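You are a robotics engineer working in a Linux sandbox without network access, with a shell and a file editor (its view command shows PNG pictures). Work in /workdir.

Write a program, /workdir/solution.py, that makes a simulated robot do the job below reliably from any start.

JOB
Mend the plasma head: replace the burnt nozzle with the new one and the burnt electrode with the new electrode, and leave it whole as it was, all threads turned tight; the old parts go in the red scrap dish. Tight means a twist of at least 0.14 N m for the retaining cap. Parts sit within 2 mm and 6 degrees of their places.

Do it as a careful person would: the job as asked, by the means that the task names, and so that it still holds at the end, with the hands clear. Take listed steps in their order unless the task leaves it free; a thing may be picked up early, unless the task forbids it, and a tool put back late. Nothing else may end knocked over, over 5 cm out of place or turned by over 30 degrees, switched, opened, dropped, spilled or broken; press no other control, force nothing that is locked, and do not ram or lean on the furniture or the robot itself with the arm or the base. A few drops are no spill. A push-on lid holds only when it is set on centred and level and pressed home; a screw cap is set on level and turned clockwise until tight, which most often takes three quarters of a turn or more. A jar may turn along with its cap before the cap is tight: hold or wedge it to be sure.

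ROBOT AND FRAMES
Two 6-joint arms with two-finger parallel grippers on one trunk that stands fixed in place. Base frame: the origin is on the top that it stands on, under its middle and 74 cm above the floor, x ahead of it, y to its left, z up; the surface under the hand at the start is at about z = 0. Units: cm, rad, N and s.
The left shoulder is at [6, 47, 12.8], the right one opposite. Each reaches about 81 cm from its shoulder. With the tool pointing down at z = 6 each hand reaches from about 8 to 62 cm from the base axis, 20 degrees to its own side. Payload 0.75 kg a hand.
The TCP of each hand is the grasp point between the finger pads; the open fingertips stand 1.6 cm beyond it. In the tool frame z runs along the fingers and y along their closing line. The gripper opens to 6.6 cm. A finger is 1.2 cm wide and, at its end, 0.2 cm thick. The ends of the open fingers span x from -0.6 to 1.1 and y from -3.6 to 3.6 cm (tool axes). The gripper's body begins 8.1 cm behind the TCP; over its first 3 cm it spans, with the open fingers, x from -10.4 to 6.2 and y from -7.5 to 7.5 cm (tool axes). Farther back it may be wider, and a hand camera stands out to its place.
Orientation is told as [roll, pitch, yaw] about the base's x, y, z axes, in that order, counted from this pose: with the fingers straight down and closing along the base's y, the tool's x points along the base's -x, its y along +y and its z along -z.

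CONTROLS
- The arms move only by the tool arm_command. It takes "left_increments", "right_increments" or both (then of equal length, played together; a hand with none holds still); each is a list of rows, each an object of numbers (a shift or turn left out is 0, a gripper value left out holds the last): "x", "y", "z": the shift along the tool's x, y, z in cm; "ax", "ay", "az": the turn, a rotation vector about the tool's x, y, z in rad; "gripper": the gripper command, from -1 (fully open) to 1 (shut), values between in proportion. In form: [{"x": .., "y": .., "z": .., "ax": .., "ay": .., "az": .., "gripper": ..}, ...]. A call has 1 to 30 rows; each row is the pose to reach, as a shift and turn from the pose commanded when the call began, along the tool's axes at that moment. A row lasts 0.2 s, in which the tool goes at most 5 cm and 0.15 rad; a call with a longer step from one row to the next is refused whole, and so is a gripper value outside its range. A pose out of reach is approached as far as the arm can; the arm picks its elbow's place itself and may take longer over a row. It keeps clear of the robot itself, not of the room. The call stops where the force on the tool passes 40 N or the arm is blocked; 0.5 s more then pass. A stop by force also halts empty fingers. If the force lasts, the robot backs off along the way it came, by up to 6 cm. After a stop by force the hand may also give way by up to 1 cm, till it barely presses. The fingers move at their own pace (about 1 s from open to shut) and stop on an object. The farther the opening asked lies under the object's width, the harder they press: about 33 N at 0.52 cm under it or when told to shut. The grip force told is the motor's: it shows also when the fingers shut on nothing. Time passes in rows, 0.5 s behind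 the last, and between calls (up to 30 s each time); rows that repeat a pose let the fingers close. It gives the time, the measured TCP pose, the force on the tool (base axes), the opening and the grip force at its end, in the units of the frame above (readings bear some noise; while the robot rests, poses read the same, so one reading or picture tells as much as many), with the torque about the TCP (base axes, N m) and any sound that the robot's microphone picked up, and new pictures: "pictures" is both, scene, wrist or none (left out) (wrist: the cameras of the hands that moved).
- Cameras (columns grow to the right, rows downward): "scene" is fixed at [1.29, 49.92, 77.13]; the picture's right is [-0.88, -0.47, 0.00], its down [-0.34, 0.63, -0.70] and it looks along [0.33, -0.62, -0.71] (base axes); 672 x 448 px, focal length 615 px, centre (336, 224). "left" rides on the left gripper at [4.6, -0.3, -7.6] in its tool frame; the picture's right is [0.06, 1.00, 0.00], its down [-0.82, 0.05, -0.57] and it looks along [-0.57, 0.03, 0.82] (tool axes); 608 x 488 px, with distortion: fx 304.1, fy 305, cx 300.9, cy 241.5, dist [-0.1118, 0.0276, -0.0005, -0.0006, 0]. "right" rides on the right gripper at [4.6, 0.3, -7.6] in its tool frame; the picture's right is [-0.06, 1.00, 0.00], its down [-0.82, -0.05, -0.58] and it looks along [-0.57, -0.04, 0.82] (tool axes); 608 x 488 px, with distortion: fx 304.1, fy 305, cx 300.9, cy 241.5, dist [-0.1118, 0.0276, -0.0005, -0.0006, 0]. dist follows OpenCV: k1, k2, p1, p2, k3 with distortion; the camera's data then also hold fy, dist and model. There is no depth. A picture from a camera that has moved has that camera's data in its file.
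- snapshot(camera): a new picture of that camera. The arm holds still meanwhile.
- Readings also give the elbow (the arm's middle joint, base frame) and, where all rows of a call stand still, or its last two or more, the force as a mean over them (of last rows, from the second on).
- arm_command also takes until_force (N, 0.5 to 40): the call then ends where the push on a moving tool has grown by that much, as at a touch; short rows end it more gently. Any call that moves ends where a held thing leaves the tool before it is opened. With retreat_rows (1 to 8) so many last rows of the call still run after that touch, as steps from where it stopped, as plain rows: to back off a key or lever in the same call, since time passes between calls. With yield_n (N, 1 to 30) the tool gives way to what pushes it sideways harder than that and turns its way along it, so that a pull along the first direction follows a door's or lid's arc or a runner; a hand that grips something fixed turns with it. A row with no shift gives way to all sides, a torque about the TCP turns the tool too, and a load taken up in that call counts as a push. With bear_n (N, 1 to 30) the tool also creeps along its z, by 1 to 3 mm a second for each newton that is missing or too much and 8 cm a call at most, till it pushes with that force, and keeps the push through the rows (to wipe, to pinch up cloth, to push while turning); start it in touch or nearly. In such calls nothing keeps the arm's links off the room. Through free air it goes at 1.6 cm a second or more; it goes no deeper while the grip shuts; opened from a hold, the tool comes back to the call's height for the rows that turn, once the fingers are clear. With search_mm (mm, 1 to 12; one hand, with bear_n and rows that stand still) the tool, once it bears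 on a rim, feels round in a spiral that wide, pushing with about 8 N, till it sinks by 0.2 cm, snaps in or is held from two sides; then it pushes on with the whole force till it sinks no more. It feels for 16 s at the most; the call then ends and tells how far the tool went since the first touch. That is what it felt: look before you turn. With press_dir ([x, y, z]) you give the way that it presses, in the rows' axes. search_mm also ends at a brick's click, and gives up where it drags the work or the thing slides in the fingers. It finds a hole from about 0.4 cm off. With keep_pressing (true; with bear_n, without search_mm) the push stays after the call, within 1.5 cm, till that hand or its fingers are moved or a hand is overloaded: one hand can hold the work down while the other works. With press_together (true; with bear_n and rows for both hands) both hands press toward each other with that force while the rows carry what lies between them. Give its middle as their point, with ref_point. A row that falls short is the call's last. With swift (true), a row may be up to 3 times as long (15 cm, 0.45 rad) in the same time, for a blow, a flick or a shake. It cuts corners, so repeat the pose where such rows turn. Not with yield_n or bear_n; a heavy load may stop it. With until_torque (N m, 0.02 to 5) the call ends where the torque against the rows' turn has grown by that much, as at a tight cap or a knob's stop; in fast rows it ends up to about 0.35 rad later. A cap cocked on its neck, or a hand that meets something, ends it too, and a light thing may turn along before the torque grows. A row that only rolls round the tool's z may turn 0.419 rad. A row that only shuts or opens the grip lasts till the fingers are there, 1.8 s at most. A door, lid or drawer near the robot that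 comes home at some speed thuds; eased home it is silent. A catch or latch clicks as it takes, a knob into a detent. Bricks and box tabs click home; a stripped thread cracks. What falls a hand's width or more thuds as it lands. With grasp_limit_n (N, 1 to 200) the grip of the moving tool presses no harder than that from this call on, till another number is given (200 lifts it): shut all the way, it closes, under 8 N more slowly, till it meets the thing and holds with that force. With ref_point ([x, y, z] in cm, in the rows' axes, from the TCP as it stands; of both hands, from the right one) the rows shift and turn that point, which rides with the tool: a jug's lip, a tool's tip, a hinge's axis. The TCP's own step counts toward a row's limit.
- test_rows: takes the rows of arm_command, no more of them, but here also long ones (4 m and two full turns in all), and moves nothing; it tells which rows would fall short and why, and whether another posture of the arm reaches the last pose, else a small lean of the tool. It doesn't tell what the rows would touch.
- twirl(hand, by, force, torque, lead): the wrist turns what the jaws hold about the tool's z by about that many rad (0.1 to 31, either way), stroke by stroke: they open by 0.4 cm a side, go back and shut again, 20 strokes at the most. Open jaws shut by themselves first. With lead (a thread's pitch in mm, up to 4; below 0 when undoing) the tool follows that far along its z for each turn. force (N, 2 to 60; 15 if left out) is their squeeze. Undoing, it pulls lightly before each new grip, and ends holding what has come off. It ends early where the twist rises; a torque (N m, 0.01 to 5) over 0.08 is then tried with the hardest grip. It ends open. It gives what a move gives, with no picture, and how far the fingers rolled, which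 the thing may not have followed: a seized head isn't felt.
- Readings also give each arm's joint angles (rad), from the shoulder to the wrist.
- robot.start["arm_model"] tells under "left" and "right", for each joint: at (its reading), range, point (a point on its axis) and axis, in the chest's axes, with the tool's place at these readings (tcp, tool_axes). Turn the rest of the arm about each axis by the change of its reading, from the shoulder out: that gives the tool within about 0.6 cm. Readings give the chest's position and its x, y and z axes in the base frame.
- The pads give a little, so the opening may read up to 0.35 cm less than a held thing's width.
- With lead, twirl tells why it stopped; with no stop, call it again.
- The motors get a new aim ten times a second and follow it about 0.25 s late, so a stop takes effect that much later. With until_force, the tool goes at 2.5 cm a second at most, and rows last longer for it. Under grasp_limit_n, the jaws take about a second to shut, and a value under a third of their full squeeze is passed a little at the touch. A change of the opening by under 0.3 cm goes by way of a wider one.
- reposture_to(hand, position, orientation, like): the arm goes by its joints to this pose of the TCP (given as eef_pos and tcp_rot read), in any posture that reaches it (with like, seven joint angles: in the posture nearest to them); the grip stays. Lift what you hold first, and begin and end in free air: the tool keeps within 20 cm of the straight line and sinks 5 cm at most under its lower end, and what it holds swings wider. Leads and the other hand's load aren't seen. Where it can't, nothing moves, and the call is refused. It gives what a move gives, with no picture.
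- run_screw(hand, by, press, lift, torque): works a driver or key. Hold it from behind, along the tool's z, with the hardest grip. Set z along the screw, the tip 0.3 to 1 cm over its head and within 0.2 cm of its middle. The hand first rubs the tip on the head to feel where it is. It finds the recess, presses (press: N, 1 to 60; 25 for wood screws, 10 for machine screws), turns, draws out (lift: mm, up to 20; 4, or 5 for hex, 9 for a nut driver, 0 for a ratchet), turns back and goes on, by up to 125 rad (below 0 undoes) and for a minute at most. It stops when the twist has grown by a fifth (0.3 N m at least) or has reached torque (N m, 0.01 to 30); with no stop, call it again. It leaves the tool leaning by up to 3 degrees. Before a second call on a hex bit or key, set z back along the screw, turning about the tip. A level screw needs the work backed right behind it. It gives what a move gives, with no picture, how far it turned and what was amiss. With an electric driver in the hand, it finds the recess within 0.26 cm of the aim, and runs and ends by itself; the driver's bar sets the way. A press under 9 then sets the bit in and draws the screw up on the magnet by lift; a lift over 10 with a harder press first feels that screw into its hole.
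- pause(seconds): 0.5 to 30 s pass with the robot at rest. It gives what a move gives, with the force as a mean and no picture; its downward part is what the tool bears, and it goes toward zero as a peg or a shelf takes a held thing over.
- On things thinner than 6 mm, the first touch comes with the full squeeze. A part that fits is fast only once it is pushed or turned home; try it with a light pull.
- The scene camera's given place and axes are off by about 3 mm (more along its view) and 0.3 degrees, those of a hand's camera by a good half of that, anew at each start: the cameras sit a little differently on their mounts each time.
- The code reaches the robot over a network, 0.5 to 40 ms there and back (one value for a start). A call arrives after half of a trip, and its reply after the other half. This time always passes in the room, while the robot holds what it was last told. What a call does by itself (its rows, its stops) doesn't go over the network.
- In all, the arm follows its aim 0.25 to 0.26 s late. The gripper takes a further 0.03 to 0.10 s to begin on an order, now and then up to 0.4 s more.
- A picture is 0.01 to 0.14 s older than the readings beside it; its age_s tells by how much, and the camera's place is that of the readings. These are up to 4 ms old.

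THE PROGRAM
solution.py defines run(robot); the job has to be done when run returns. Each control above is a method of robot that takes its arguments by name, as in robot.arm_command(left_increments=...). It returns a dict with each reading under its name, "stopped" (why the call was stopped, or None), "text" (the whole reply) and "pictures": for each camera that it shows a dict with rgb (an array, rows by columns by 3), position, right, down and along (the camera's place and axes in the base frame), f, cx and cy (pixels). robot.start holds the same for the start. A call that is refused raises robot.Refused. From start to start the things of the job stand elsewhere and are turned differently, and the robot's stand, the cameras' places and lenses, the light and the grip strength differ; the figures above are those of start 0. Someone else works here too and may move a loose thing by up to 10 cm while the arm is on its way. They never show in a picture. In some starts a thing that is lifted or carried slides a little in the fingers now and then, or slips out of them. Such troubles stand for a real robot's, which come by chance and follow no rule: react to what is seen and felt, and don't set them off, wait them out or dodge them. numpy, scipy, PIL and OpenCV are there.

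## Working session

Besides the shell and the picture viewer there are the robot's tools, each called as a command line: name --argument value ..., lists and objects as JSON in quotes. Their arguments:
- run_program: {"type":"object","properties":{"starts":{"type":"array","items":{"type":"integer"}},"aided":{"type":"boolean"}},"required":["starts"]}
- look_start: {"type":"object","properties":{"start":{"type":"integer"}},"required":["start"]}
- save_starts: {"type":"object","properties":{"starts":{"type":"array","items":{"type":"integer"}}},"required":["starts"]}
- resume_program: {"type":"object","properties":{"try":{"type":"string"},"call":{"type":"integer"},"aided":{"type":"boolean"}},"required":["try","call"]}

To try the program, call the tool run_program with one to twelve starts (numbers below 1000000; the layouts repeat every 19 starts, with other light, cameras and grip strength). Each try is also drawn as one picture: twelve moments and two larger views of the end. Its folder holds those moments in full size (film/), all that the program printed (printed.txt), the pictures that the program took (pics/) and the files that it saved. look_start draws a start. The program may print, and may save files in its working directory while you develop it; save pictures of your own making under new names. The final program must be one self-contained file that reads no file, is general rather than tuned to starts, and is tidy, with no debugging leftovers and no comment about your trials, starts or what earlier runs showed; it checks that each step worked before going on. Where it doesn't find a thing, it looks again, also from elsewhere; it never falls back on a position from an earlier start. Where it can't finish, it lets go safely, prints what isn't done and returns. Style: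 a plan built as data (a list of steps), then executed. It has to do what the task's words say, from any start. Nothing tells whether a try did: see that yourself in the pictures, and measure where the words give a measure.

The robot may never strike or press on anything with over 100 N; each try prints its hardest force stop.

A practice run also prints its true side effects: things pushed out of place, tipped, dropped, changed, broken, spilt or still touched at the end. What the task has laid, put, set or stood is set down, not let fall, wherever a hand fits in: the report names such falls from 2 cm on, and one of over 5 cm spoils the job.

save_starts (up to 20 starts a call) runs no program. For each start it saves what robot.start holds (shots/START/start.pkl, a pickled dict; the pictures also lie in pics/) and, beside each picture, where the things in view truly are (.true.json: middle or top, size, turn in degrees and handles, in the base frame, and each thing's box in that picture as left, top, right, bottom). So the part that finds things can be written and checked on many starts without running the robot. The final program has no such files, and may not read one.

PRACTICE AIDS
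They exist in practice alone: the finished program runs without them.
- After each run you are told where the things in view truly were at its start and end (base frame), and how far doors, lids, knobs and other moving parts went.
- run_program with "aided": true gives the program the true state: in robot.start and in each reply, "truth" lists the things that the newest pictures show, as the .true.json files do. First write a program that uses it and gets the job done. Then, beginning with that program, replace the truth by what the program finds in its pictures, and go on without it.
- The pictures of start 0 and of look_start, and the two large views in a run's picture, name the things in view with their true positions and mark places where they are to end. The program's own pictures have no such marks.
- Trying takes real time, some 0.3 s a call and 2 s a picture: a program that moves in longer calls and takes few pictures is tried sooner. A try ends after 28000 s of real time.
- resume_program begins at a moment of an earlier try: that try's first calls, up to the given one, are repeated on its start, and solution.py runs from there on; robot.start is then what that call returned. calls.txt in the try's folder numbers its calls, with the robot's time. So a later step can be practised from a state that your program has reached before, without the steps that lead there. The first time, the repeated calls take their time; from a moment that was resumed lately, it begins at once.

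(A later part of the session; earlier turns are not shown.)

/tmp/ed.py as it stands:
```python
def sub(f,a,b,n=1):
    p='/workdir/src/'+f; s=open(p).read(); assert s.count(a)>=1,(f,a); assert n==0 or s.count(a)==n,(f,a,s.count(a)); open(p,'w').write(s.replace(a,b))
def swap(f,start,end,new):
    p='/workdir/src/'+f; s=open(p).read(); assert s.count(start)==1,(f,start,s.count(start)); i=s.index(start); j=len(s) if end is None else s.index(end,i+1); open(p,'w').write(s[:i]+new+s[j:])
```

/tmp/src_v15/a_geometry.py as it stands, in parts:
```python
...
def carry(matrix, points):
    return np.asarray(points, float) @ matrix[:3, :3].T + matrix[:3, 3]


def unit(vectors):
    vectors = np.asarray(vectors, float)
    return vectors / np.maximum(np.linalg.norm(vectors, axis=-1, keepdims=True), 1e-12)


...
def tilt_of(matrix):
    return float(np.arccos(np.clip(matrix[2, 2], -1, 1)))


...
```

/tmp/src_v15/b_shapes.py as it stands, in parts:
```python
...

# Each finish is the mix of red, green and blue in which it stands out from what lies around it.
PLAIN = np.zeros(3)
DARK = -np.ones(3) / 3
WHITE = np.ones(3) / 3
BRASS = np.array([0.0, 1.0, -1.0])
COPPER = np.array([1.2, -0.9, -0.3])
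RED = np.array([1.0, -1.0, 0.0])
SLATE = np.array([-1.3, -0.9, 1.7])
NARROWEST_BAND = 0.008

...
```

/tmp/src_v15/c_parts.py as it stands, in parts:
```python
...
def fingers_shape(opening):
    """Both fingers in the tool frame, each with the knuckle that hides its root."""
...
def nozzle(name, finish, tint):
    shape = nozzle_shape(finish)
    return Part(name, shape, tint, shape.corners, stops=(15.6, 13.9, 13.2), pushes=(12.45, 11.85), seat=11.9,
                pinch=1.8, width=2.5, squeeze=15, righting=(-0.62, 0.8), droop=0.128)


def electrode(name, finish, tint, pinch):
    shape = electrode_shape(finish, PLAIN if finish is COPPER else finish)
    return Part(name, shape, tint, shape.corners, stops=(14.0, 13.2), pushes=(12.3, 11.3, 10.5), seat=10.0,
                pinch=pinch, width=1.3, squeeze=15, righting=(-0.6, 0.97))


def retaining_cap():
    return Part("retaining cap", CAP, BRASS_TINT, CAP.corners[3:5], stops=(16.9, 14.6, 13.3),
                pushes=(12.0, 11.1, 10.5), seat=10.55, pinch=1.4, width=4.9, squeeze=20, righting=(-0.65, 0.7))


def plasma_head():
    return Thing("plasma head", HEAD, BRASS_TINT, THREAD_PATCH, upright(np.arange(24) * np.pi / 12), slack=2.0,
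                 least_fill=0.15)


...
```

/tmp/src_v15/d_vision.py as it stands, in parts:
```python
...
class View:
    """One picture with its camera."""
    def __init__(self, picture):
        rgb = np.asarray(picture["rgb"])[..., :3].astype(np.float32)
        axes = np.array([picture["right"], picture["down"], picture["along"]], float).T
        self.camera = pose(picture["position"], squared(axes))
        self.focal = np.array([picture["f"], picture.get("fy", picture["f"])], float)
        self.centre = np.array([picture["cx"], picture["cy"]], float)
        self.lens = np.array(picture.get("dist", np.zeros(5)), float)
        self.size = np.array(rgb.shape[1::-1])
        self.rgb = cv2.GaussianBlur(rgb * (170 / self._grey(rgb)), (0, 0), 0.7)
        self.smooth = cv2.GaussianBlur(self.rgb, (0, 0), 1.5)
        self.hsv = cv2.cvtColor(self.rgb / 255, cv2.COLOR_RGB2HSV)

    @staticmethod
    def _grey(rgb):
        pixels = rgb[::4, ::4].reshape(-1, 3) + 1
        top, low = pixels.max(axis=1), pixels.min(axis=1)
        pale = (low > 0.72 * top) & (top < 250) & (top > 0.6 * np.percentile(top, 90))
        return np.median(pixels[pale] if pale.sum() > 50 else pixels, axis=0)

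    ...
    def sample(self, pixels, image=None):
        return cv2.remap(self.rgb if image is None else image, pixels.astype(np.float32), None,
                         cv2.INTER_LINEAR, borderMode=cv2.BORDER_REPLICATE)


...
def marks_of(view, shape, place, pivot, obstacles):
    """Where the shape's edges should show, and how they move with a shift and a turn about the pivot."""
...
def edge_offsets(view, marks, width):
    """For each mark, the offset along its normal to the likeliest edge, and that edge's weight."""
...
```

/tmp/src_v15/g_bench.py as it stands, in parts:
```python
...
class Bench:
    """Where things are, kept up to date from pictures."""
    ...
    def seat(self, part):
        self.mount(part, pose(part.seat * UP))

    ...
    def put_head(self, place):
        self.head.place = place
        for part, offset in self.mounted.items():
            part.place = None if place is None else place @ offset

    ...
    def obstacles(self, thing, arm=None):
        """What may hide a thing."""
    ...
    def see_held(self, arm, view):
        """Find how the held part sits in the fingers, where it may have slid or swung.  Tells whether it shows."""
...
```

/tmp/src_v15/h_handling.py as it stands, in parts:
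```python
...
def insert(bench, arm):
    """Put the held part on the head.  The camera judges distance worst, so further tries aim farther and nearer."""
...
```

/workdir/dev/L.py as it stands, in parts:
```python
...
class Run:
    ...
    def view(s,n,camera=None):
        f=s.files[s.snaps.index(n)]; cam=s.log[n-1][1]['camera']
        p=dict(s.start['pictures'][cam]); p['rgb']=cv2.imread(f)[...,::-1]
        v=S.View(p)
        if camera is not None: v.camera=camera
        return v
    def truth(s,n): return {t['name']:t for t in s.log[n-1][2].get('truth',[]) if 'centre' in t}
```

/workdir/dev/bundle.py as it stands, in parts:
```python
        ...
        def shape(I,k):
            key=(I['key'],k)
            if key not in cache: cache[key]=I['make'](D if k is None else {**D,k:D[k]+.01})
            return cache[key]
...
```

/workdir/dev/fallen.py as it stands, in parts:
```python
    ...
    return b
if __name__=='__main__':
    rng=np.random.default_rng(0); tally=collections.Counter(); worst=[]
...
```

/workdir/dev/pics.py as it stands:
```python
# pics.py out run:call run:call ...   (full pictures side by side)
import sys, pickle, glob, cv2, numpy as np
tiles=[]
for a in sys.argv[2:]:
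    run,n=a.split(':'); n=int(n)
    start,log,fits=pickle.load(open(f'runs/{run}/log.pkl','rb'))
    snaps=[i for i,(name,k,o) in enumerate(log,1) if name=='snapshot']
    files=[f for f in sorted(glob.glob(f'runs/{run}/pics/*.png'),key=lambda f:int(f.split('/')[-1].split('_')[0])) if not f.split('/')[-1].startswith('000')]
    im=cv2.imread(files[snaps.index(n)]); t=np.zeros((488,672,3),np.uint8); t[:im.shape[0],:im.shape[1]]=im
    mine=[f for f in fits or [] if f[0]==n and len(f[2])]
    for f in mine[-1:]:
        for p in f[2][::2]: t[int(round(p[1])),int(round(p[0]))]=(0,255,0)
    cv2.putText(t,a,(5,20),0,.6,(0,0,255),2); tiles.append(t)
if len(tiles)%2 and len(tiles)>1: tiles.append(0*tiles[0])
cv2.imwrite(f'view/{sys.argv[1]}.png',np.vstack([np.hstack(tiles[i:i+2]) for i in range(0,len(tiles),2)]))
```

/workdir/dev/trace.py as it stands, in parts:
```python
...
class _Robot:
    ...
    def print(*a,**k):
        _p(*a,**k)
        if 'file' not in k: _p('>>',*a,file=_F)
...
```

```bash
cd /workdir && cat dev/trace.py dev/L.py dev/replay.py dev/fits.py dev/headfit.py dev/build.sh; cp -r src /tmp/src_v15; ls runs | tail -14
```

```text
# ---- dev tracing (not part of the final program)
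import pickle as _pk, sys as _sys, time as _time, traceback as _tb, os as _os
_run, _fit, _plan = run, fit, make_plan
_LOG=[]; _F=None; _ST={'truth':{},'clock':0,'n':0}
np.set_printoptions(suppress=True,linewidth=250,precision=2)
def _changed(n,t):
    v=(t['centre'],t['tilt'],t.get('turn') if n.startswith('plasma') else 0); old=_ST.get(n); _ST[n]=v; return v!=old
def _w(*a): print(*a,file=_F); _F.flush()
def _who(depth=2,n=4):
    f=_sys._getframe(depth); out=[]
    while f and len(out)<n:
        if f.f_code.co_name not in('_send','<lambda>','run','_run','call','<listcomp>','act'): out.append(f.f_code.co_name)
        f=f.f_back
    return '<'.join(out)
class _Robot:
    def __init__(s,r): s._r=r; s.start=r.start; s.Refused=r.Refused
    def __getattr__(s,name):
        def call(**k):
            o=getattr(s._r,name)(**k); _ST['n']+=1
            _LOG.append((name,k,{a:b for a,b in o.items() if a!='pictures'}))
            _ST['clock']=o.get('clock',_ST['clock'])
            if name=='arm_command':
                h='left' if 'left_increments' in k else 'right'
                extra=[l for l in o['text'].split('\n') if not l.startswith(('clock','left','right','chest'))]
                _w('%3d t%.0f %s n%d'%(_ST['n'],o['clock'],h[0],len(k[h+'_increments'])),_who(),np.array(o[h+'_eef_pos']),'F',o[h+'_wrist_force'],'Tz',o[h+'_ft_torque'][2],'w',o[h+'_gripper_width'],*extra)
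            elif name=='snapshot':
                _ST['truth']={t['name']:t for t in o.get('truth',[]) if 'centre' in t}
                _w('%3d snapshot'%_ST['n'],k['camera'],' '.join('%s%s/%s'%(''.join(x[0] for x in n.split()),t['centre'],t['tilt']) for n,t in _ST['truth'].items() if n.startswith(('new','burnt','ret','swirl','plasma')) and _changed(n,t)).replace(', ',','))
            return o
        return call
def fit(shape,guess,sights,pivot,spread,span=0,frame=np.eye(3)):
    r=_fit(shape,guess,sights,pivot,spread,span,frame); who=_who(2,2)
    if 'search' not in who and ('fitted' not in who or 'see_mounted' in who):
        _w('      fit',who,'%.2f/%d'%(r.share,r.count),'at',r.place[:3,3],'tilt %.1f'%np.degrees(tilt_of(r.place)),'moved',carry(r.place@inverse(guess),pivot)-pivot)
        v,ob=sights[0]; _ST.setdefault('fits',[]).append((_ST['n'],who,marks_of(v,shape,r.place,pivot,ob).pixels.astype(np.float32),r.place,v.camera))
    return r
_see_held=Bench.see_held
def _sh(self,arm,view):
    t=_time.process_time(); g0=arm.grip; ok=_see_held(self,arm,view); part=arm.held; ob=self.obstacles(part,arm)
    m=marks_of(view,part.shape,part.place,part.position,ob); off,w=edge_offsets(view,m,1) if len(m.pixels) else (np.zeros(1),np.zeros(1))
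    tr=_ST['truth'].get(part.name); th=_ST['truth'].get('plasma head'); c=carry(part.place,part.shape.height/2*UP)
    _w('      held',ok,'%.2f/%d'%(np.mean((abs(off)<1)&(w>.15)),len(off)),'foot-head',part.position-self.head.position,'tilt %.1f'%np.degrees(tilt_of(part.place)),'slid',inverse(arm.grip)[:3,:3]@(PINCH-arm.grip[:3,3]),
       *(('ERR',c-self.head.position-np.array(tr['centre'])+np.array(th['centre'])*[1,1,0],tr['tilt']) if tr and th else ()),'%.1fs'%(_time.process_time()-t))
    _ST.setdefault('fits',[]).append((_ST['n'],'see_held<'+_who(2,1),m.pixels.astype(np.float32),part.place,view.camera,arm.tool,g0,arm.opening,self.head.place))
    return ok
Bench.see_held=_sh
_see_mounted=Bench.see_mounted
def _sm(self,arm,part,view,**k):
    ok=_see_mounted(self,arm,part,view,**k); o=self.mounted.get(part); who=_who(2,2)
    _w('      mounted' if who.startswith('sight') else '   seated',part.name,ok,o[:3,3],'tilt %.1f'%np.degrees(tilt_of(o)),who); return ok
Bench.see_mounted=_sm
_spot=Bench.spot
def _sp(self,view,thing,arm=None):
    t=_time.process_time(); r=_spot(self,view,thing,arm); tr=_ST['truth'].get(thing.name)
    if len(thing.rests)==25 or r is None:
        _w('      spot',thing.name,*(('%.2f/%d'%(r.share,r.count),'middle',carry(r.place,getattr(thing.shape,'height',0)/2*UP),'axis',r.place[:3,2]) if r else ('none',)),'TRUE',tr and (tr['centre'],tr['tilt'],tr.get('yaw')),'%.1fs'%(_time.process_time()-t))
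    if r: _ST.setdefault('fits',[]).append((_ST['n'],'spot',marks_of(view,thing.shape,r.place,r.place[:3,3],self.obstacles(thing,arm)).pixels.astype(np.float32),r.place,view.camera))
    return r
Bench.spot=_sp
def make_plan(bench):
    _ST['bench']=bench
    def wrap(step):
        def act(*a):
            _w('==',step.what); return step.action(*a)
        return step._replace(action=act)
    return [wrap(s) for s in _plan(bench)]
def run(robot):
    global _F, print
    _F=open('trace.txt','w'); _p=print
    def print(*a,**k):
        _p(*a,**k)
        if 'file' not in k: _p('>>',*a,file=_F)
    t=_time.time()
    try: _run(_Robot(robot))
    except Exception: _w(_tb.format_exc()); print(_tb.format_exc()[-700:])
    finally:
        _Robot(robot).snapshot(camera='scene')
        _pk.dump((robot.start,_LOG,_ST.get('fits')),open('log.pkl','wb')); _w('wall',_time.time()-t,'cpu',_time.process_time())
import sys, pickle, glob, json, cv2, numpy as np
sys.path.insert(0,'/workdir/dev')
import S
np.set_printoptions(suppress=True,linewidth=250,precision=2)
class Run:
    def __init__(s,name):
        s.name=name; s.start,s.log,s.fits=pickle.load(open(f'/workdir/runs/{name}/log.pkl','rb'))
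        s.snaps=[n for n,(nm,k,o) in enumerate(s.log,1) if nm=='snapshot']
        s.files=[f for f in sorted(glob.glob(f'/workdir/runs/{name}/pics/*.png'),key=lambda f:int(f.split('/')[-1].split('_')[0])) if not f.split('/')[-1].startswith('000')]
    def view(s,n,camera=None):
        f=s.files[s.snaps.index(n)]; cam=s.log[n-1][1]['camera']
        p=dict(s.start['pictures'][cam]); p['rgb']=cv2.imread(f)[...,::-1]
        v=S.View(p)
        if camera is not None: v.camera=camera
        return v
    def truth(s,n): return {t['name']:t for t in s.log[n-1][2].get('truth',[]) if 'centre' in t}
import sys; sys.path.insert(0,'/workdir/dev')
from L import *
import os
def load(kind,per=2):
    cache=f'/tmp/held_{kind}.pkl'
    if not os.path.exists(cache):
        D=[]
        for name in sorted(os.path.basename(p) for p in glob.glob('/workdir/runs/01[2-9]_*')):
            r=Run(name); got=[]
            for f in r.fits or []:
                if not f[1].startswith('see_held<watch') or len(f)<9: continue
                n,_,_,place,cam,tool,g0,opening,head=f; T=r.truth(n)
                pn='new electrode' if opening<2 else 'new nozzle' if opening<3.5 else 'retaining cap'
                if kind not in pn or pn not in T or 'plasma head' not in T or not 13.0<place[2,3]<14.6: continue
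                p=dict(r.start['pictures'][r.log[n-1][1]['camera']]); p['rgb']=cv2.imread(r.files[r.snaps.index(n)])[...,::-1].copy()
                true=np.array(T[pn]['centre'])-np.array(T['plasma head']['centre'])*[1,1,0]+head[:3,3]
                got.append(dict(name=name,n=n,pic=p,cam=cam,tool=tool,place=place,opening=opening,head=head,true=true,tilt=T[pn]['tilt']))
            D+=got[:per]
        pickle.dump(D,open(cache,'wb'))
    D=pickle.load(open(cache,'rb'))
    for d in D: d['view']=S.View(d['pic']); d['view'].camera=d['cam']
    return D
def errors(D,shape,thick=0.0,h=4.6):
    out=[]
    for d in D:
        tool=d['tool']; ob=[(S.Group(S.HEAD,S.SWIRL_RING),d['head']),(S.fingers_shape(d['opening']-thick),tool)]
        place=d['place']
        for _ in range(3):
            f=S.fit(shape,place,[(d['view'],ob)],S.carry(tool,S.PINCH),[0.25,0.05,0.25,0.04,0.07,0.002],0,tool[:3,:3]); place=f.place
        e=S.carry(place,h/2*S.UP)-d['true']; fw=S.unit(-tool[:3,0]*[1,1,0]); side=np.cross(S.UP,fw)
        out.append([np.arccos(-tool[2,2]),e@fw*10,e@side*10,e[2]*10,np.degrees(place[:3,2]@fw),d['tilt'],f.share])
    return np.array(out)
def report(label,o):
    s=label.ljust(26)
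    for m in (o[:,0]<.3,o[:,0]>=.3):
        if m.any(): a=o[m]; s+=' | fw %4.1f±%.1f z %4.1f±%.1f pitch %4.1f±%.1f true %.1f share %.2f'%(a[:,1].mean(),a[:,1].std(),a[:,3].mean(),a[:,3].std(),a[:,4].mean(),a[:,4].std(),a[:,5].mean(),a[:,6].mean())
    print(s,flush=True)
# overlay of the fit marks on the pictures:  fits.py run out callno...
import sys, pickle, glob, cv2, numpy as np
run,out=sys.argv[1:3]; want=[int(x) for x in sys.argv[3:]]
start,log,fits=pickle.load(open(f'runs/{run}/log.pkl','rb'))
snaps=[n for n,(name,k,o) in enumerate(log,1) if name=='snapshot']
files=[f for f in sorted(glob.glob(f'runs/{run}/pics/*.png'),key=lambda f:int(f.split('/')[-1].split('_')[0])) if not f.split('/')[-1].startswith('000')]
tiles=[]
for n in want:
    im=cv2.imread(files[snaps.index(n)]); mine=[f for f in fits if f[0]==n and len(f[2])]
    last=mine[-1][2] if mine else np.array([[300,240.]])
    c=(last.min(0)+last.max(0))/2; h=int(max(70,(last.max(0)-last.min(0)).max()/2+25)); 
    x0,y0=int(c[0]-h),int(c[1]-h); s=420/(2*h)
    M=np.array([[s,0,-s*x0+s/2-.5],[0,s,-s*y0+s/2-.5]]); t=cv2.warpAffine(im,M,(420,420),flags=cv2.INTER_CUBIC)
    t=(255*(t/255.)**0.7).astype(np.uint8)
    for f,col in zip(mine[::-1][:2],[(0,255,0),(255,128,0)]):
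        for p in f[2]: cv2.circle(t,tuple(np.round(M@[p[0],p[1],1]).astype(int)),1,col,-1)
    cv2.putText(t,str(n),(5,20),0,.6,(0,0,255),2); tiles.append(t)
while len(tiles)%3 and len(tiles)>3: tiles.append(0*tiles[0])
cv2.imwrite(f'view/{out}.png',np.vstack([np.hstack(tiles[i:i+3]) for i in range(0,len(tiles),3)]))
import sys; sys.path.insert(0,'/workdir/dev')
from L import *
for name in sys.argv[1:]:
    r=Run(name); out={}
    for f in r.fits:
        if not f[1].startswith('see_held<watch') : continue
        n,_,_,place,cam,tool,g0,opening,head=f
        kind='el' if opening<2 else 'no' if opening<3.5 else 'cap'
        if len(out.get(kind,[]))>=5: continue
        v=r.view(n,cam); shp={'el':S.electrode_shape(S.COPPER,S.PLAIN),'no':S.nozzle_shape(S.COPPER),'cap':S.CAP}[kind]
        ob=[(S.fingers_shape(opening),tool),(shp,place),(S.SWIRL_RING,head)]
        if kind=='cap': ob.append((S.nozzle_shape(S.COPPER),head@S.pose(11.9*S.UP)))
        row=[]
        for nb in (0,0.008):
            S.NARROWEST_BAND=nb
            g=S.fit(S.HEAD,head,[(v,ob)],tool[:3,3],[0.2]*3+[0.012,0.012,0.04]); row+=[g.share,g.count,np.degrees(S.tilt_of(g.place))]
        out.setdefault(kind,[]).append(row)
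    print(name,*['| %s %s'%(k,np.mean(v,0)) for k,v in out.items()])
#!/bin/bash
cd /workdir
if [ "$1" = final ]; then cat src/*.py > solution.py; else cat src/*.py dev/trace.py $1 > solution.py; fi
python3 -m py_compile solution.py && wc -l solution.py; rm -rf __pycache__; date
015_start2
015_start9
016_start10
016_start13
016_start15
016_start21
016_start22
016_start23
016_start24
016_start25
016_start26
016_start27
016_start28
016_start4
```

```bash
cd /workdir && grep -n ">>" runs/016_*/trace.txt | cut -c1-170; grep -n "held" runs/016_start15/trace.txt | cut -c1-190 | head -70
```

```text
runs/016_start10/trace.txt:112:>> Trying to set the cap aside: the retaining cap does not come free.
runs/016_start10/trace.txt:495:>> The head is mended.
runs/016_start13/trace.txt:194:>> Trying to put the burnt electrode in the dish: the burnt electrode is not where it was.
runs/016_start13/trace.txt:321:>> Trying to put the cap on: the retaining cap is not where it was.
runs/016_start13/trace.txt:463:>> The head is mended.
runs/016_start15/trace.txt:217:>> Trying to put the new electrode in: the right arm cannot reach that far.
runs/016_start15/trace.txt:263:>> Trying to put the new electrode in: the right arm cannot reach that far.
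runs/016_start15/trace.txt:303:>> Trying to put the new electrode in: the right arm cannot reach that far.
runs/016_start15/trace.txt:323:>> Trying to put the new electrode in: the new electrode is not where it was.
runs/016_start15/trace.txt:463:>> Trying to put the new nozzle on: the new nozzle cannot be made out in the fingers.
runs/016_start15/trace.txt:666:>> The head is mended.
runs/016_start21/trace.txt:142:>> Trying to put the burnt nozzle in the dish: the burnt nozzle has slipped out of the fingers.
runs/016_start21/trace.txt:481:>> The head is mended.
runs/016_start22/trace.txt:451:>> The head is mended.
runs/016_start23/trace.txt:431:>> The head is mended.
runs/016_start24/trace.txt:30:>> Trying to unscrew the cap: the plasma head is not where it was.
runs/016_start24/trace.txt:483:>> The head is mended.
runs/016_start25/trace.txt:450:>> The head is mended.
runs/016_start26/trace.txt:207:>> Trying to put the burnt electrode in the dish: the burnt electrode is not where it was.
runs/016_start26/trace.txt:291:>> Trying to put the new nozzle on: the right arm cannot reach that far.
runs/016_start26/trace.txt:326:>> Trying to put the new nozzle on: the new nozzle has slipped out of the fingers.
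runs/016_start26/trace.txt:520:>> The head is mended.
runs/016_start27/trace.txt:444:>> The head is mended.
runs/016_start28/trace.txt:437:>> The head is mended.
runs/016_start4/trace.txt:459:>> The head is mended.
216:      held True 0.73/147 foot-head [ 0.12  0.53 13.07] tilt 9.7 slid [0.17 0.12 4.83] ERR [-0.02  0.17 -1.66] 0 0.7s
257:      held True 0.71/147 foot-head [ 0.11  0.59 13.4 ] tilt 9.3 slid [0.13 0.19 4.46] ERR [ 0.01  0.14 -1.43] 0 0.6s
262:      held True 0.73/147 foot-head [-0.15 -0.17 13.98] tilt 0.7 slid [0.12 0.18 4.44] ERR [-0.08 -0.18 -1.42] 9 0.6s
302:      held True 0.69/147 foot-head [ 0.51  0.72 13.63] tilt 10.2 slid [0.14 0.23 4.39] ERR [-0.04  0.14 -1.41] 1 0.6s
381:      held True 0.70/155 foot-head [-1.56  0.84 15.17] tilt 0.3 slid [-0.   -0.01  3.21] ERR [-0.06  0.05  0.17] 0 0.6s
385:      held True 0.71/154 foot-head [-0.02  0.12 13.94] tilt 0.3 slid [-0.   -0.    3.22] ERR [-0.12  0.1   0.14] 0 0.7s
391:      held True 0.73/154 foot-head [ 0.08 -0.04 13.23] tilt 0.2 slid [0.   0.   3.23] ERR [-0.03  0.06  0.13] 0 0.6s
395:      held True 0.70/155 foot-head [ 0.04 -0.03 12.23] tilt 0.9 slid [-0.  -0.   3.2] ERR [-0.08  0.01  0.13] 0 0.6s
399:      held True 0.64/126 foot-head [-0.08  0.01 11.21] tilt 0.6 slid [-0.02 -0.03  3.18] ERR [-0.06  0.09  0.21] 1 0.7s
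403:      held True 0.56/118 foot-head [-0.03 -0.06 10.5 ] tilt 0.4 slid [-0.01 -0.01  3.21] ERR [-0.02  0.12  0.1 ] 0 0.7s
429:      held True 0.43/151 foot-head [ 1.43 -0.02 16.13] tilt 2.1 slid [-0.03 -0.06  2.15] ERR [-0.13  0.04 -0.16] 1 1.0s
434:      held True 0.40/149 foot-head [-0.03  0.03 15.65] tilt 1.1 slid [-0.   -0.02  1.99] ERR [-0.14 -0.01 -0.23] 2 1.0s
438:      held True 0.42/178 foot-head [-0.27 -0.92 13.37] tilt 15.7 slid [0.09 0.06 2.86] ERR [-0.18 -0.41 -0.89] 3 1.0s
443:      held True 0.30/157 foot-head [ 0.29  1.03 13.87] tilt 22.7 slid [0.13 0.12 2.79] ERR [-0.05  0.09 -0.97] 13 1.0s
447:      held True 0.42/164 foot-head [-0.13 -0.56 13.4 ] tilt 8.0 slid [0.19 0.21 3.54] ERR [-0.27 -0.59 -1.7 ] 10 1.1s
451:      held True 0.38/180 foot-head [-0.25 -0.87 13.55] tilt 14.0 slid [0.17 0.18 3.95] ERR [-0.4  -0.8  -1.99] 2 0.9s
455:      held True 0.37/175 foot-head [-0.36 -1.32 13.23] tilt 16.8 slid [0.19 0.23 4.76] ERR [-0.34 -1.05 -2.64] 12 1.0s
462:      held False 0.00/175 foot-head [-0.2   0.09 12.95] tilt 0.4 slid [0.19 0.23 4.76] ERR [-0.09 -0.2  -2.73] 29 0.9s
504:      held True 0.69/153 foot-head [-1.11  0.03 16.54] tilt 0.6 slid [-0.02 -0.09  2.  ] ERR [0.01 0.01 0.16] 0 0.7s
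509:      held True 0.63/151 foot-head [ 0.01  0.09 15.35] tilt 0.2 slid [-0.02 -0.1   1.98] ERR [-0.1  -0.01  0.07] 0 0.8s
513:      held True 0.60/151 foot-head [-0.05 -0.01 13.83] tilt 0.1 slid [-0.03 -0.1   1.97] ERR [-0.04  0.1   0.05] 0 0.9s
520:      held True 0.58/152 foot-head [ 0.04 -0.04 13.12] tilt 0.1 slid [-0.03 -0.09  1.99] ERR [-0.06  0.05 -0.06] 0 0.9s
524:      held True 0.57/152 foot-head [ 0.02  0.02 12.36] tilt 0.3 slid [-0.03 -0.09  2.  ] ERR [ 0.02  0.01 -0.02] 0 1.0s
528:      held True 0.60/154 foot-head [ 0.03 -0.04 11.88] tilt 0.1 slid [-0.03 -0.08  2.01] ERR [ 0.02 -0.04  0.  ] 0 1.2s
553:      held True 0.67/283 foot-head [ 0.02 -0.1  18.12] tilt 0.5 slid [-0.    0.    1.35] ERR [-0.06  0.01  0.12] 1 1.2s
558:      held True 0.66/283 foot-head [-0.    0.06 16.75] tilt 0.1 slid [-0.    0.01  1.35] ERR [-0.1   0.06  0.05] 0 1.3s
562:      held True 0.66/283 foot-head [-0.   -0.1  14.69] tilt 0.1 slid [0.   0.   1.36] ERR [0.   0.   0.19] 0 1.2s
569:      held True 0.59/283 foot-head [-0.02 -0.02 13.19] tilt 0.3 slid [-0.    0.01  1.36] ERR [-0.02 -0.03  0.09] 0 1.3s
573:      held True 0.59/283 foot-head [ 0.12 -0.04 12.18] tilt 0.2 slid [-0.    0.    1.36] ERR [ 0.02 -0.05 -0.02] 0 1.1s
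577:      held True 0.64/275 foot-head [ 0.   -0.   11.26] tilt 0.1 slid [-0.01  0.01  1.36] ERR [ 0.    0.   -0.04] 0 1.3s
581:      held True 0.64/257 foot-head [-0.01  0.02 10.5 ] tilt 0.1 slid [-0.    0.01  1.37] ERR [-0.01  0.02  0.  ] 0 1.3s
```

```bash
cd /workdir && sed -n 424,440p runs/016_start15/trace.txt | cut -c1-170
```

```text
289 t412 r n5 move<lift<pick_up<fetch [ 32.93 -12.07   6.27] F [0.3, 0.4, -7.2] Tz -0.04 w 2.45
290 t415 r n16 move<travel<bring<fit_part [21.39  2.24 19.72] F [6.8, 20.1, 4.6] Tz -0.05 w 2.43
291 snapshot right nn[22.2,1.4,18.3]/1
      fit see_head<insert 0.72/295 at [19.88  2.08 -0.04] tilt 0.3 moved [-1.41  0.14 -0.04]
      fit see_head<insert 0.80/225 at [19.88  2.09 -0.05] tilt 0.2 moved [ 0.04  0.04 -0.02]
      held True 0.43/151 foot-head [ 1.43 -0.02 16.13] tilt 2.1 slid [-0.03 -0.06  2.15] ERR [-0.13  0.04 -0.16] 1 1.0s
292 t418 r n2 move<settle<line_up<insert [19.93  2.12 18.79] F [0.7, -0.3, 2.0] Tz 0.05 w 2.43
293 t418 r n1 move<settle<line_up<insert [20.01  2.39 19.23] F [-0.1, 0.8, -6.1] Tz 0.03 w 2.43
294 snapshot right nn[20.8,1.5,17.9]/2
      fit see_head<watch 0.87/254 at [19.94  2.01  0.16] tilt 0.2 moved [-0.03  0.04  0.15]
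      held True 0.40/149 foot-head [-0.03  0.03 15.65] tilt 1.1 slid [-0.   -0.02  1.99] ERR [-0.14 -0.01 -0.23] 2 1.0s
295 t420 r n2 move<settle<line_up<insert [20.08  2.37 17.55] F [0.7, 2.8, 4.4] Tz -0.01 w 2.43
296 snapshot right nn[20.8,1.5,16.2]/3
      fit see_head<watch 0.87/246 at [19.86  2.04 -0.13] tilt 0.2 moved [-0.03  0.04 -0.13]
      held True 0.42/178 foot-head [-0.27 -0.92 13.37] tilt 15.7 slid [0.09 0.06 2.86] ERR [-0.18 -0.41 -0.89] 3 1.0s
297 t424 r n10 move<settle<line_up<insert [19.98  2.15 18.02] F [5.8, 14.3, 2.7] Tz 0.04 w 2.43
298 t425 r n1 move<settle<line_up<insert [19.96  2.29 18.28] F [0.4, -0.5, -6.2] Tz 0.03 w 2.43
```

```bash
cd /workdir && python3 dev/fits.py 016_start15 out 291 294 296 && python3 dev/pics.py p2 016_start15:294 016_start15:296
```

```text
(no output)
```

View /workdir/view/out.png

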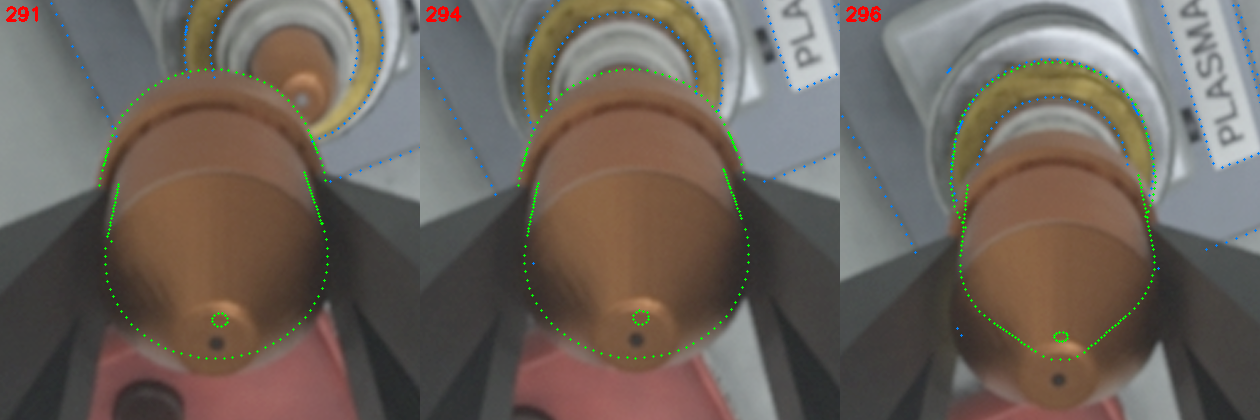

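```bash
cd /workdir && cat dev/S.py && cat > dev/heldtest.py <<'E'
# offline replay of see_held on recorded pictures:  heldtest.py [kinds]
import sys, os; os.environ['OMP_NUM_THREADS']='1'; os.environ['OPENBLAS_NUM_THREADS']='1'; sys.path.insert(0,'/workdir/dev')
from L import *
from multiprocessing import Pool
cv2.setNumThreads(1)
def load():
    cache='/tmp/heldall.pkl'
    if not os.path.exists(cache):
        D=[]
        for name in sorted(os.path.basename(p) for p in glob.glob('/workdir/runs/01[2-9]_*')+glob.glob('/workdir/runs/02[0-9]_*')):
            if not os.path.exists(f'/workdir/runs/{name}/log.pkl'): continue
            r=Run(name); cnt={}; good={}
            for f in r.fits or []:
                if not f[1].startswith('see_held') or len(f)<9: continue
                n,_,_,place,cam,tool,g0,opening,head=f; T=r.truth(n)
                pn='new electrode' if opening<2 else 'new nozzle' if opening<3.5 else 'retaining cap'
                if pn not in T or 'plasma head' not in T: continue
                true=np.array(T[pn]['centre'])-np.array(T['plasma head']['centre'])*[1,1,0]+head[:3,3]
                h={'new electrode':4.6,'new nozzle':4.035,'retaining cap':4.4}[pn]
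                e=np.linalg.norm(S.carry(place,h/2*S.UP)-true); e0=np.linalg.norm(S.carry(tool@g0,h/2*S.UP)-true)
                cnt[pn]=cnt.get(pn,0)+1
                if cnt[pn] in (1,3,5) and pn!='retaining cap' or cnt[pn]==3 or e>0.35 or e0>0.4:
                    p=dict(r.start['pictures'][r.log[n-1][1]['camera']]); p['rgb']=cv2.imread(r.files[r.snaps.index(n)])[...,::-1].copy()
                    D.append(dict(name=name,n=n,pn=pn,pic=p,cam=cam,tool=tool,g0=g0,opening=opening,head=head,true=true,tilt=T[pn]['tilt'],e=e,e0=e0,first=cnt[pn]==1))
        pickle.dump(D,open(cache,'wb'))
    return pickle.load(open(cache,'rb'))
class A: pass
def bench_for(d):
    b=S.Bench.__new__(S.Bench); b.head=S.plasma_head(); b.cap=S.retaining_cap(); b.mounted={}
    b.new_nozzle=S.nozzle('n',S.COPPER,S.COPPER_TINT); b.new_electrode=S.electrode('e',S.COPPER,S.COPPER_TINT,3.0); b.burnt_nozzle=None
    b.put_head(d['head']); part={'new electrode':b.new_electrode,'new nozzle':b.new_nozzle,'retaining cap':b.cap}[d['pn']]
    if part is not b.new_electrode: b.seat(b.new_electrode)
    if part is b.cap: b.seat(b.new_nozzle)
    a=A(); a.held,a.tool,a.grip,a.opening=part,d['tool'],d['g0'],d['opening']
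    return b,a,part
def one(i):
    d=D[i]; b,a,part=bench_for(d); v=S.View(d['pic']); v.camera=d['cam']
    ok=b.see_held(a,v); e=S.carry(part.place,part.shape.height/2*S.UP)-d['true']
    m=S.marks_of(v,part.shape,part.place,part.position,b.obstacles(part)+[(S.fingers_shape(a.opening-S.PAD_SHADOWS),a.tool)]); off,w=S.edge_offsets(v,m,1)
    fw=S.unit(-a.tool[:3,0]*[1,1,0]); side=np.cross(S.UP,fw)
    return [ok,np.mean((abs(off)<1)&(w>.15)),e@fw,e@side,e[2],np.degrees(S.tilt_of(part.place)),np.degrees(part.place[:3,2]@fw)]
D=load()
def test(label,kinds=('electrode','nozzle','cap'),verbose=False):
    for kind in kinds:
        idx=[i for i,d in enumerate(D) if kind in d['pn']]
        with Pool(2) as p: o=np.array(p.map(one,idx))
        e=np.linalg.norm(o[:,2:5],axis=1); g=e<0.45
        print(label.ljust(14),kind.ljust(9),'n',len(o),'bad',(~g).sum(),'notok',(o[:,0]==0).sum(),'share %.2f (p5 %.2f)'%(o[g,1].mean(),np.percentile(o[g,1],5)),
              'fw %.2f±%.2f side %.2f±%.2f z %.2f±%.2f pitch %.1f±%.1f'%tuple(x for c in (2,3,4,6) for x in (o[g,c].mean(),o[g,c].std())),flush=True)
        if verbose:
            for i,row,ee in zip(idx,o,e):
                if ee>=0.45 or not row[0]: print('    ',D[i]['name'],D[i]['n'],row,'true tilt',D[i]['tilt'],'e0 %.2f'%D[i]['e0'])
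if __name__=='__main__': test('current',sys.argv[1:] or ('electrode','nozzle','cap'),True)
E
time python3 dev/heldtest.py
```

```text
import glob as _g
exec(''.join(open(f).read() for f in sorted(_g.glob('/workdir/src/*.py'))))
current        electrode n 141 bad 16 notok 11 share 0.89 (p5 0.78) fw 0.05±0.09 side 0.00±0.04 z -0.05±0.16 pitch 0.1±0.9
     014_start10 138 [  0.     0.   -43.55  18.89   3.48  22.86 -21.33] true tilt 0 e0 47.60
     014_start13 131 [  0.     0.   -28.25  40.15   3.65  19.35 -18.89] true tilt 0 e0 49.23
     014_start13 317 [ 1.    0.83  0.4   0.16  0.2   3.37 -3.35] true tilt 6 e0 0.58
     014_start15 113 [  0.     0.   -25.99  19.29   3.94  20.98 -19.72] true tilt 0 e0 32.60
     014_start21 119 [  0.     0.   -17.7   40.05   4.26  18.75 -17.77] true tilt 0 e0 44.00
     014_start22 123 [  0.     0.    -8.15  56.85   3.93  21.15 -20.17] true tilt 0 e0 57.56
     014_start23 142 [  0.     0.   -36.93  34.23   3.45  18.39 -18.  ] true tilt 0 e0 50.47
     014_start24 128 [  0.     0.   -22.8   21.72   4.31   0.37   0.32] true tilt 0 e0 31.78
     014_start25 118 [  0.     0.   -19.14  14.32   3.87  21.98 -20.7 ] true tilt 0 e0 24.21
     014_start27 124 [  0.     0.   -29.32  27.5    3.72   0.4    0.23] true tilt 0 e0 40.37
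     014_start28 119 [  0.     0.   -31.46  40.67   3.38  20.19 -19.54] true tilt 0 e0 51.53
     014_start4 162 [  0.     0.   -37.04  33.89   3.49  19.76 -19.3 ] true tilt 0 e0 50.33
     016_start15 136 [ 1.    0.72  0.16  0.07 -1.66  9.69 -9.61] true tilt 0 e0 0.31
     016_start15 168 [ 1.    0.75  0.13  0.03 -1.43  9.28 -9.24] true tilt 0 e0 0.15
     016_start15 171 [ 1.    0.79 -0.19  0.03 -1.42  0.74 -0.42] true tilt 9 e0 1.45
     016_start15 202 [  1.     0.73   0.12   0.08  -1.41  10.2  -10.1 ] true tilt 1 e0 0.15
current        nozzle    n 101 bad 16 notok 11 share 0.76 (p5 0.56) fw 0.02±0.05 side 0.01±0.05 z -0.01±0.10 pitch -0.1±0.7
     014_start10 97 [  0.     0.   -32.21  17.7    3.72   0.38  -0.36] true tilt 0 e0 36.94
     014_start13 90 [  0.     0.   -13.02  32.36   4.31   0.56   0.56] true tilt 0 e0 35.14
     014_start15 87 [  0.     0.   -24.46  15.08   4.43   0.3    0.29] true tilt 0 e0 29.07
     014_start21 93 [  0.     0.   -35.13  33.96   3.78   0.18   0.12] true tilt 0 e0 49.00
     014_start22 97 [ 0.    0.   11.91 30.13  4.21  0.41  0.3 ] true tilt 0 e0 32.67
     014_start23 89 [ 0.    0.01 -0.6  42.19  4.45  0.5  -0.47] true tilt 0 e0 42.43
     014_start25 93 [  0.     0.   -38.63  14.91   4.22   0.32   0.01] true tilt 0 e0 41.63
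     014_start27 102 [  0.     0.   -35.25  36.45   3.77   0.9   -0.84] true tilt 0 e0 50.84
     014_start28 95 [  0.     0.   -29.91  30.74   3.55   0.44  -0.17] true tilt 0 e0 43.04
     014_start4 90 [ 0.    0.   -0.44 42.26  3.98  0.38  0.38] true tilt 0 e0 42.45
     016_start15 296 [ 1.    0.47 -0.44  0.05 -0.89 15.73 15.52] true tilt 3 e0 0.12
     016_start15 299 [ 1.    0.31 -0.88  0.07 -1.77 23.9  23.21] true tilt 13 e0 1.05
     016_start15 301 [ 1.    0.44 -0.64  0.09 -1.7   7.96  7.91] true tilt 10 e0 1.06
     016_start15 303 [ 1.    0.38 -0.89  0.15 -1.99 13.97 13.83] true tilt 2 e0 1.77
     016_start15 305 [ 1.    0.37 -1.1   0.02 -2.64 16.83 16.53] true tilt 12 e0 2.06
     016_start15 310 [ 0.    0.   -0.22  0.03 -2.73  0.39  0.26] true tilt 29 e0 2.74
current        cap       n 41 bad 8 notok 0 share 0.66 (p5 0.61) fw -0.05±0.09 side -0.00±0.09 z 0.03±0.08 pitch -0.0±0.5
     014_start13 406 [ 1.    0.62 -0.37  0.2   0.18  0.22 -0.15] true tilt 3 e0 0.47
     014_start13 417 [1.   0.63 0.09 0.02 0.83 2.03 1.97] true tilt 3 e0 0.83
     014_start13 425 [ 1.    0.62  0.19 -0.14  0.73  0.73  0.72] true tilt 1 e0 1.15
     014_start13 434 [ 1.    0.6  -0.37  0.28  0.13  2.35 -2.02] true tilt 0 e0 0.48
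     014_start13 448 [1.   0.68 0.11 0.03 0.72 2.21 2.14] true tilt 3 e0 1.23
     014_start13 456 [ 1.    0.68  0.2  -0.11  0.79  0.36  0.36] true tilt 1 e0 1.33
     014_start13 464 [ 1.    0.67  0.21 -0.02  0.74  0.7   0.57] true tilt 1 e0 1.28
     014_start13 472 [1.   0.71 0.04 0.34 0.68 0.14 0.13] true tilt 0 e0 0.77
real	2m21.285s
user	4m20.569s
sys	0m1.188s
```

```bash
cd /workdir && sed -i "s/^D=load()/D=[d for d in load() if not d['name'].startswith(('014','015'))]/" dev/heldtest.py && python3 - <<'E'
import sys; sys.path.insert(0,'/tmp')
from ed import *
sub('src/b_shapes.py','''# Each finish is the mix of red, green and blue in which it stands out from what lies around it.
PLAIN = np.zeros(3)
DARK = -np.ones(3) / 3
WHITE = np.ones(3) / 3
BRASS = np.array([0.0, 1.0, -1.0])
COPPER = np.array([1.2, -0.9, -0.3])
RED = np.array([1.0, -1.0, 0.0])
SLATE = np.array([-1.3, -0.9, 1.7])
''','''# Each finish is the mix of red, green, blue and orange in which it stands out from what lies around it.
# Orange is the lesser of two mixes, of which one fades towards yellow and the other towards red.
PLAIN = np.zeros(4)
WHITE = np.array([1.0, 1.0, 1.0, 0.0]) / 3
DARK = -WHITE
BRASS = np.array([0.0, 1.0, -1.0, 0.0])
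COPPER = np.array([0.0, 0.0, 0.0, 1.0])
RED = np.array([1.0, -1.0, 0.0, 0.0])
SLATE = np.array([-1.3, -0.9, 1.7, 0.0])
ORANGE_MIXES = np.array([[1.2, -0.9, -0.3], [0.0, 2.5, -2.5]])
''')
sub('src/d_vision.py','''        self.rgb = cv2.GaussianBlur(rgb * (170 / self._grey(rgb)), (0, 0), 0.7)
        self.smooth = cv2.GaussianBlur(self.rgb, (0, 0), 1.5)
        self.hsv = cv2.cvtColor(self.rgb / 255, cv2.COLOR_RGB2HSV)
''','''        rgb = cv2.GaussianBlur(rgb * (170 / self._grey(rgb)), (0, 0), 0.7)
        self.colours = np.dstack([rgb, (rgb @ ORANGE_MIXES.T).min(axis=2)]).astype(np.float32)
        self.smooth = cv2.GaussianBlur(self.colours, (0, 0), 1.5)
        self.hsv = cv2.cvtColor(rgb / 255, cv2.COLOR_RGB2HSV)
''')
sub('src/d_vision.py','self.rgb if image is None','self.colours if image is None')
E
grep -n "\.rgb" src/*.py dev/trace.py; cat > /tmp/mix.py <<'E'
import sys; sys.path.insert(0,'/workdir/dev')
from L import *
tiles=[]
for name,n in (('016_start15',296),('016_start15',136),('016_start22',None),('016_start4',None)):
    r=Run(name)
    if n is None: n=[f[0] for f in r.fits if f[1].startswith('see_held') and 2<f[7]<3][2]
    v=r.view(n); rgb=v.colours[...,:3]; row=[np.clip(rgb[...,::-1],0,255)]
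    for M in ([[1.2,-.9,-.3]],[[1.2,-.9,-.3],[0,2.5,-2.5]],[[1.5,-1.7,.2],[0.4,1.4,-1.8]]):
        o=(rgb@np.array(M).T).min(2); row.append(np.dstack([np.clip(60+2*o,0,255)]*3))
    tiles.append(np.hstack([t[130:380,170:440] for t in row]))
cv2.imwrite('/workdir/view/out.png',np.vstack(tiles).astype(np.uint8))
E
python3 /tmp/mix.py
```

```text
src/d_vision.py:14:        self.rgb = cv2.GaussianBlur(rgb * (170 / self._grey(rgb)), (0, 0), 0.7)
src/d_vision.py:15:        self.smooth = cv2.GaussianBlur(self.rgb, (0, 0), 1.5)
src/d_vision.py:16:        self.hsv = cv2.cvtColor(self.rgb / 255, cv2.COLOR_RGB2HSV)
src/d_vision.py:52:        return cv2.remap(self.rgb if image is None else image, pixels.astype(np.float32), None,Traceback (most recent call last):
  File "<stdin>", line 3, in <module>
  File "/tmp/ed.py", line 2, in sub
    p='/workdir/src/'+f; s=open(p).read(); assert s.count(a)>=1,(f,a); assert n==0 or s.count(a)==n,(f,a,s.count(a)); open(p,'w').write(s.replace(a,b))
                           ~~~~^^^
FileNotFoundError: [Errno 2] No such file or directory: '/workdir/src/src/b_shapes.py'
Traceback (most recent call last):
  File "/tmp/mix.py", line 7, in <module>
    v=r.view(n); rgb=v.colours[...,:3]; row=[np.clip(rgb[...,::-1],0,255)]
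                     ^^^^^^^^^
AttributeError: 'View' object has no attribute 'colours'
```

View /workdir/view/out.png

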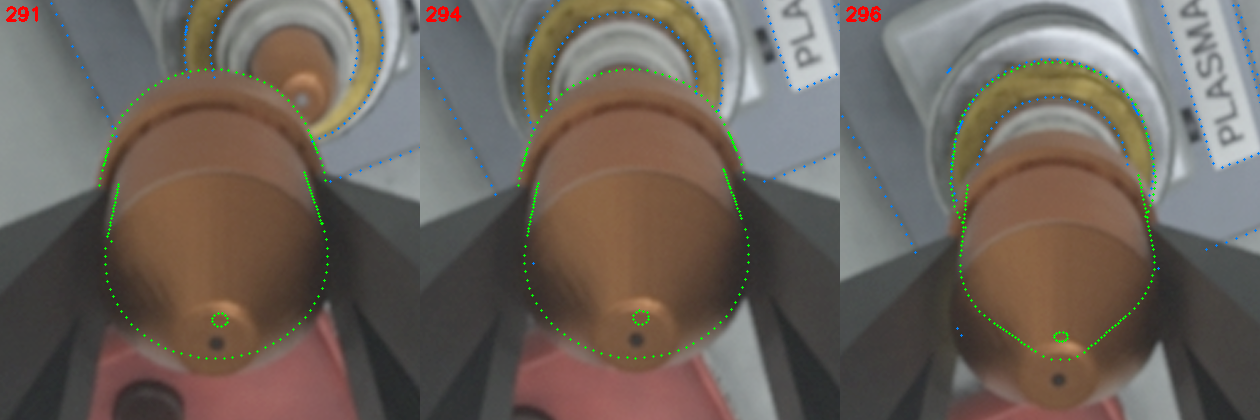

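```bash
cd /workdir && python3 - <<'E'
import sys; sys.path.insert(0,'/tmp')
from ed import *
sub('b_shapes.py','''# Each finish is the mix of red, green and blue in which it stands out from what lies around it.
PLAIN = np.zeros(3)
DARK = -np.ones(3) / 3
WHITE = np.ones(3) / 3
BRASS = np.array([0.0, 1.0, -1.0])
COPPER = np.array([1.2, -0.9, -0.3])
RED = np.array([1.0, -1.0, 0.0])
SLATE = np.array([-1.3, -0.9, 1.7])
''','''# Each finish is the mix of red, green, blue and orange in which it stands out from what lies around it.
# Orange is the lesser of two mixes, of which one fades towards yellow and the other towards red.
PLAIN = np.zeros(4)
WHITE = np.array([1.0, 1.0, 1.0, 0.0]) / 3
DARK = -WHITE
BRASS = np.array([0.0, 1.0, -1.0, 0.0])
COPPER = np.array([0.0, 0.0, 0.0, 1.0])
RED = np.array([1.0, -1.0, 0.0, 0.0])
SLATE = np.array([-1.3, -0.9, 1.7, 0.0])
ORANGE_MIXES = np.array([[1.2, -0.9, -0.3], [0.0, 2.5, -2.5]])
''')
sub('d_vision.py','''        self.rgb = cv2.GaussianBlur(rgb * (170 / self._grey(rgb)), (0, 0), 0.7)
        self.smooth = cv2.GaussianBlur(self.rgb, (0, 0), 1.5)
        self.hsv = cv2.cvtColor(self.rgb / 255, cv2.COLOR_RGB2HSV)
''','''        rgb = cv2.GaussianBlur(rgb * (170 / self._grey(rgb)), (0, 0), 0.7)
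        self.colours = np.dstack([rgb, (rgb @ ORANGE_MIXES.T).min(axis=2)]).astype(np.float32)
        self.smooth = cv2.GaussianBlur(self.colours, (0, 0), 1.5)
        self.hsv = cv2.cvtColor(rgb / 255, cv2.COLOR_RGB2HSV)
''')
sub('d_vision.py','self.rgb if image is None','self.colours if image is None')
E
python3 /tmp/mix.py
```

```text
(no output)
```

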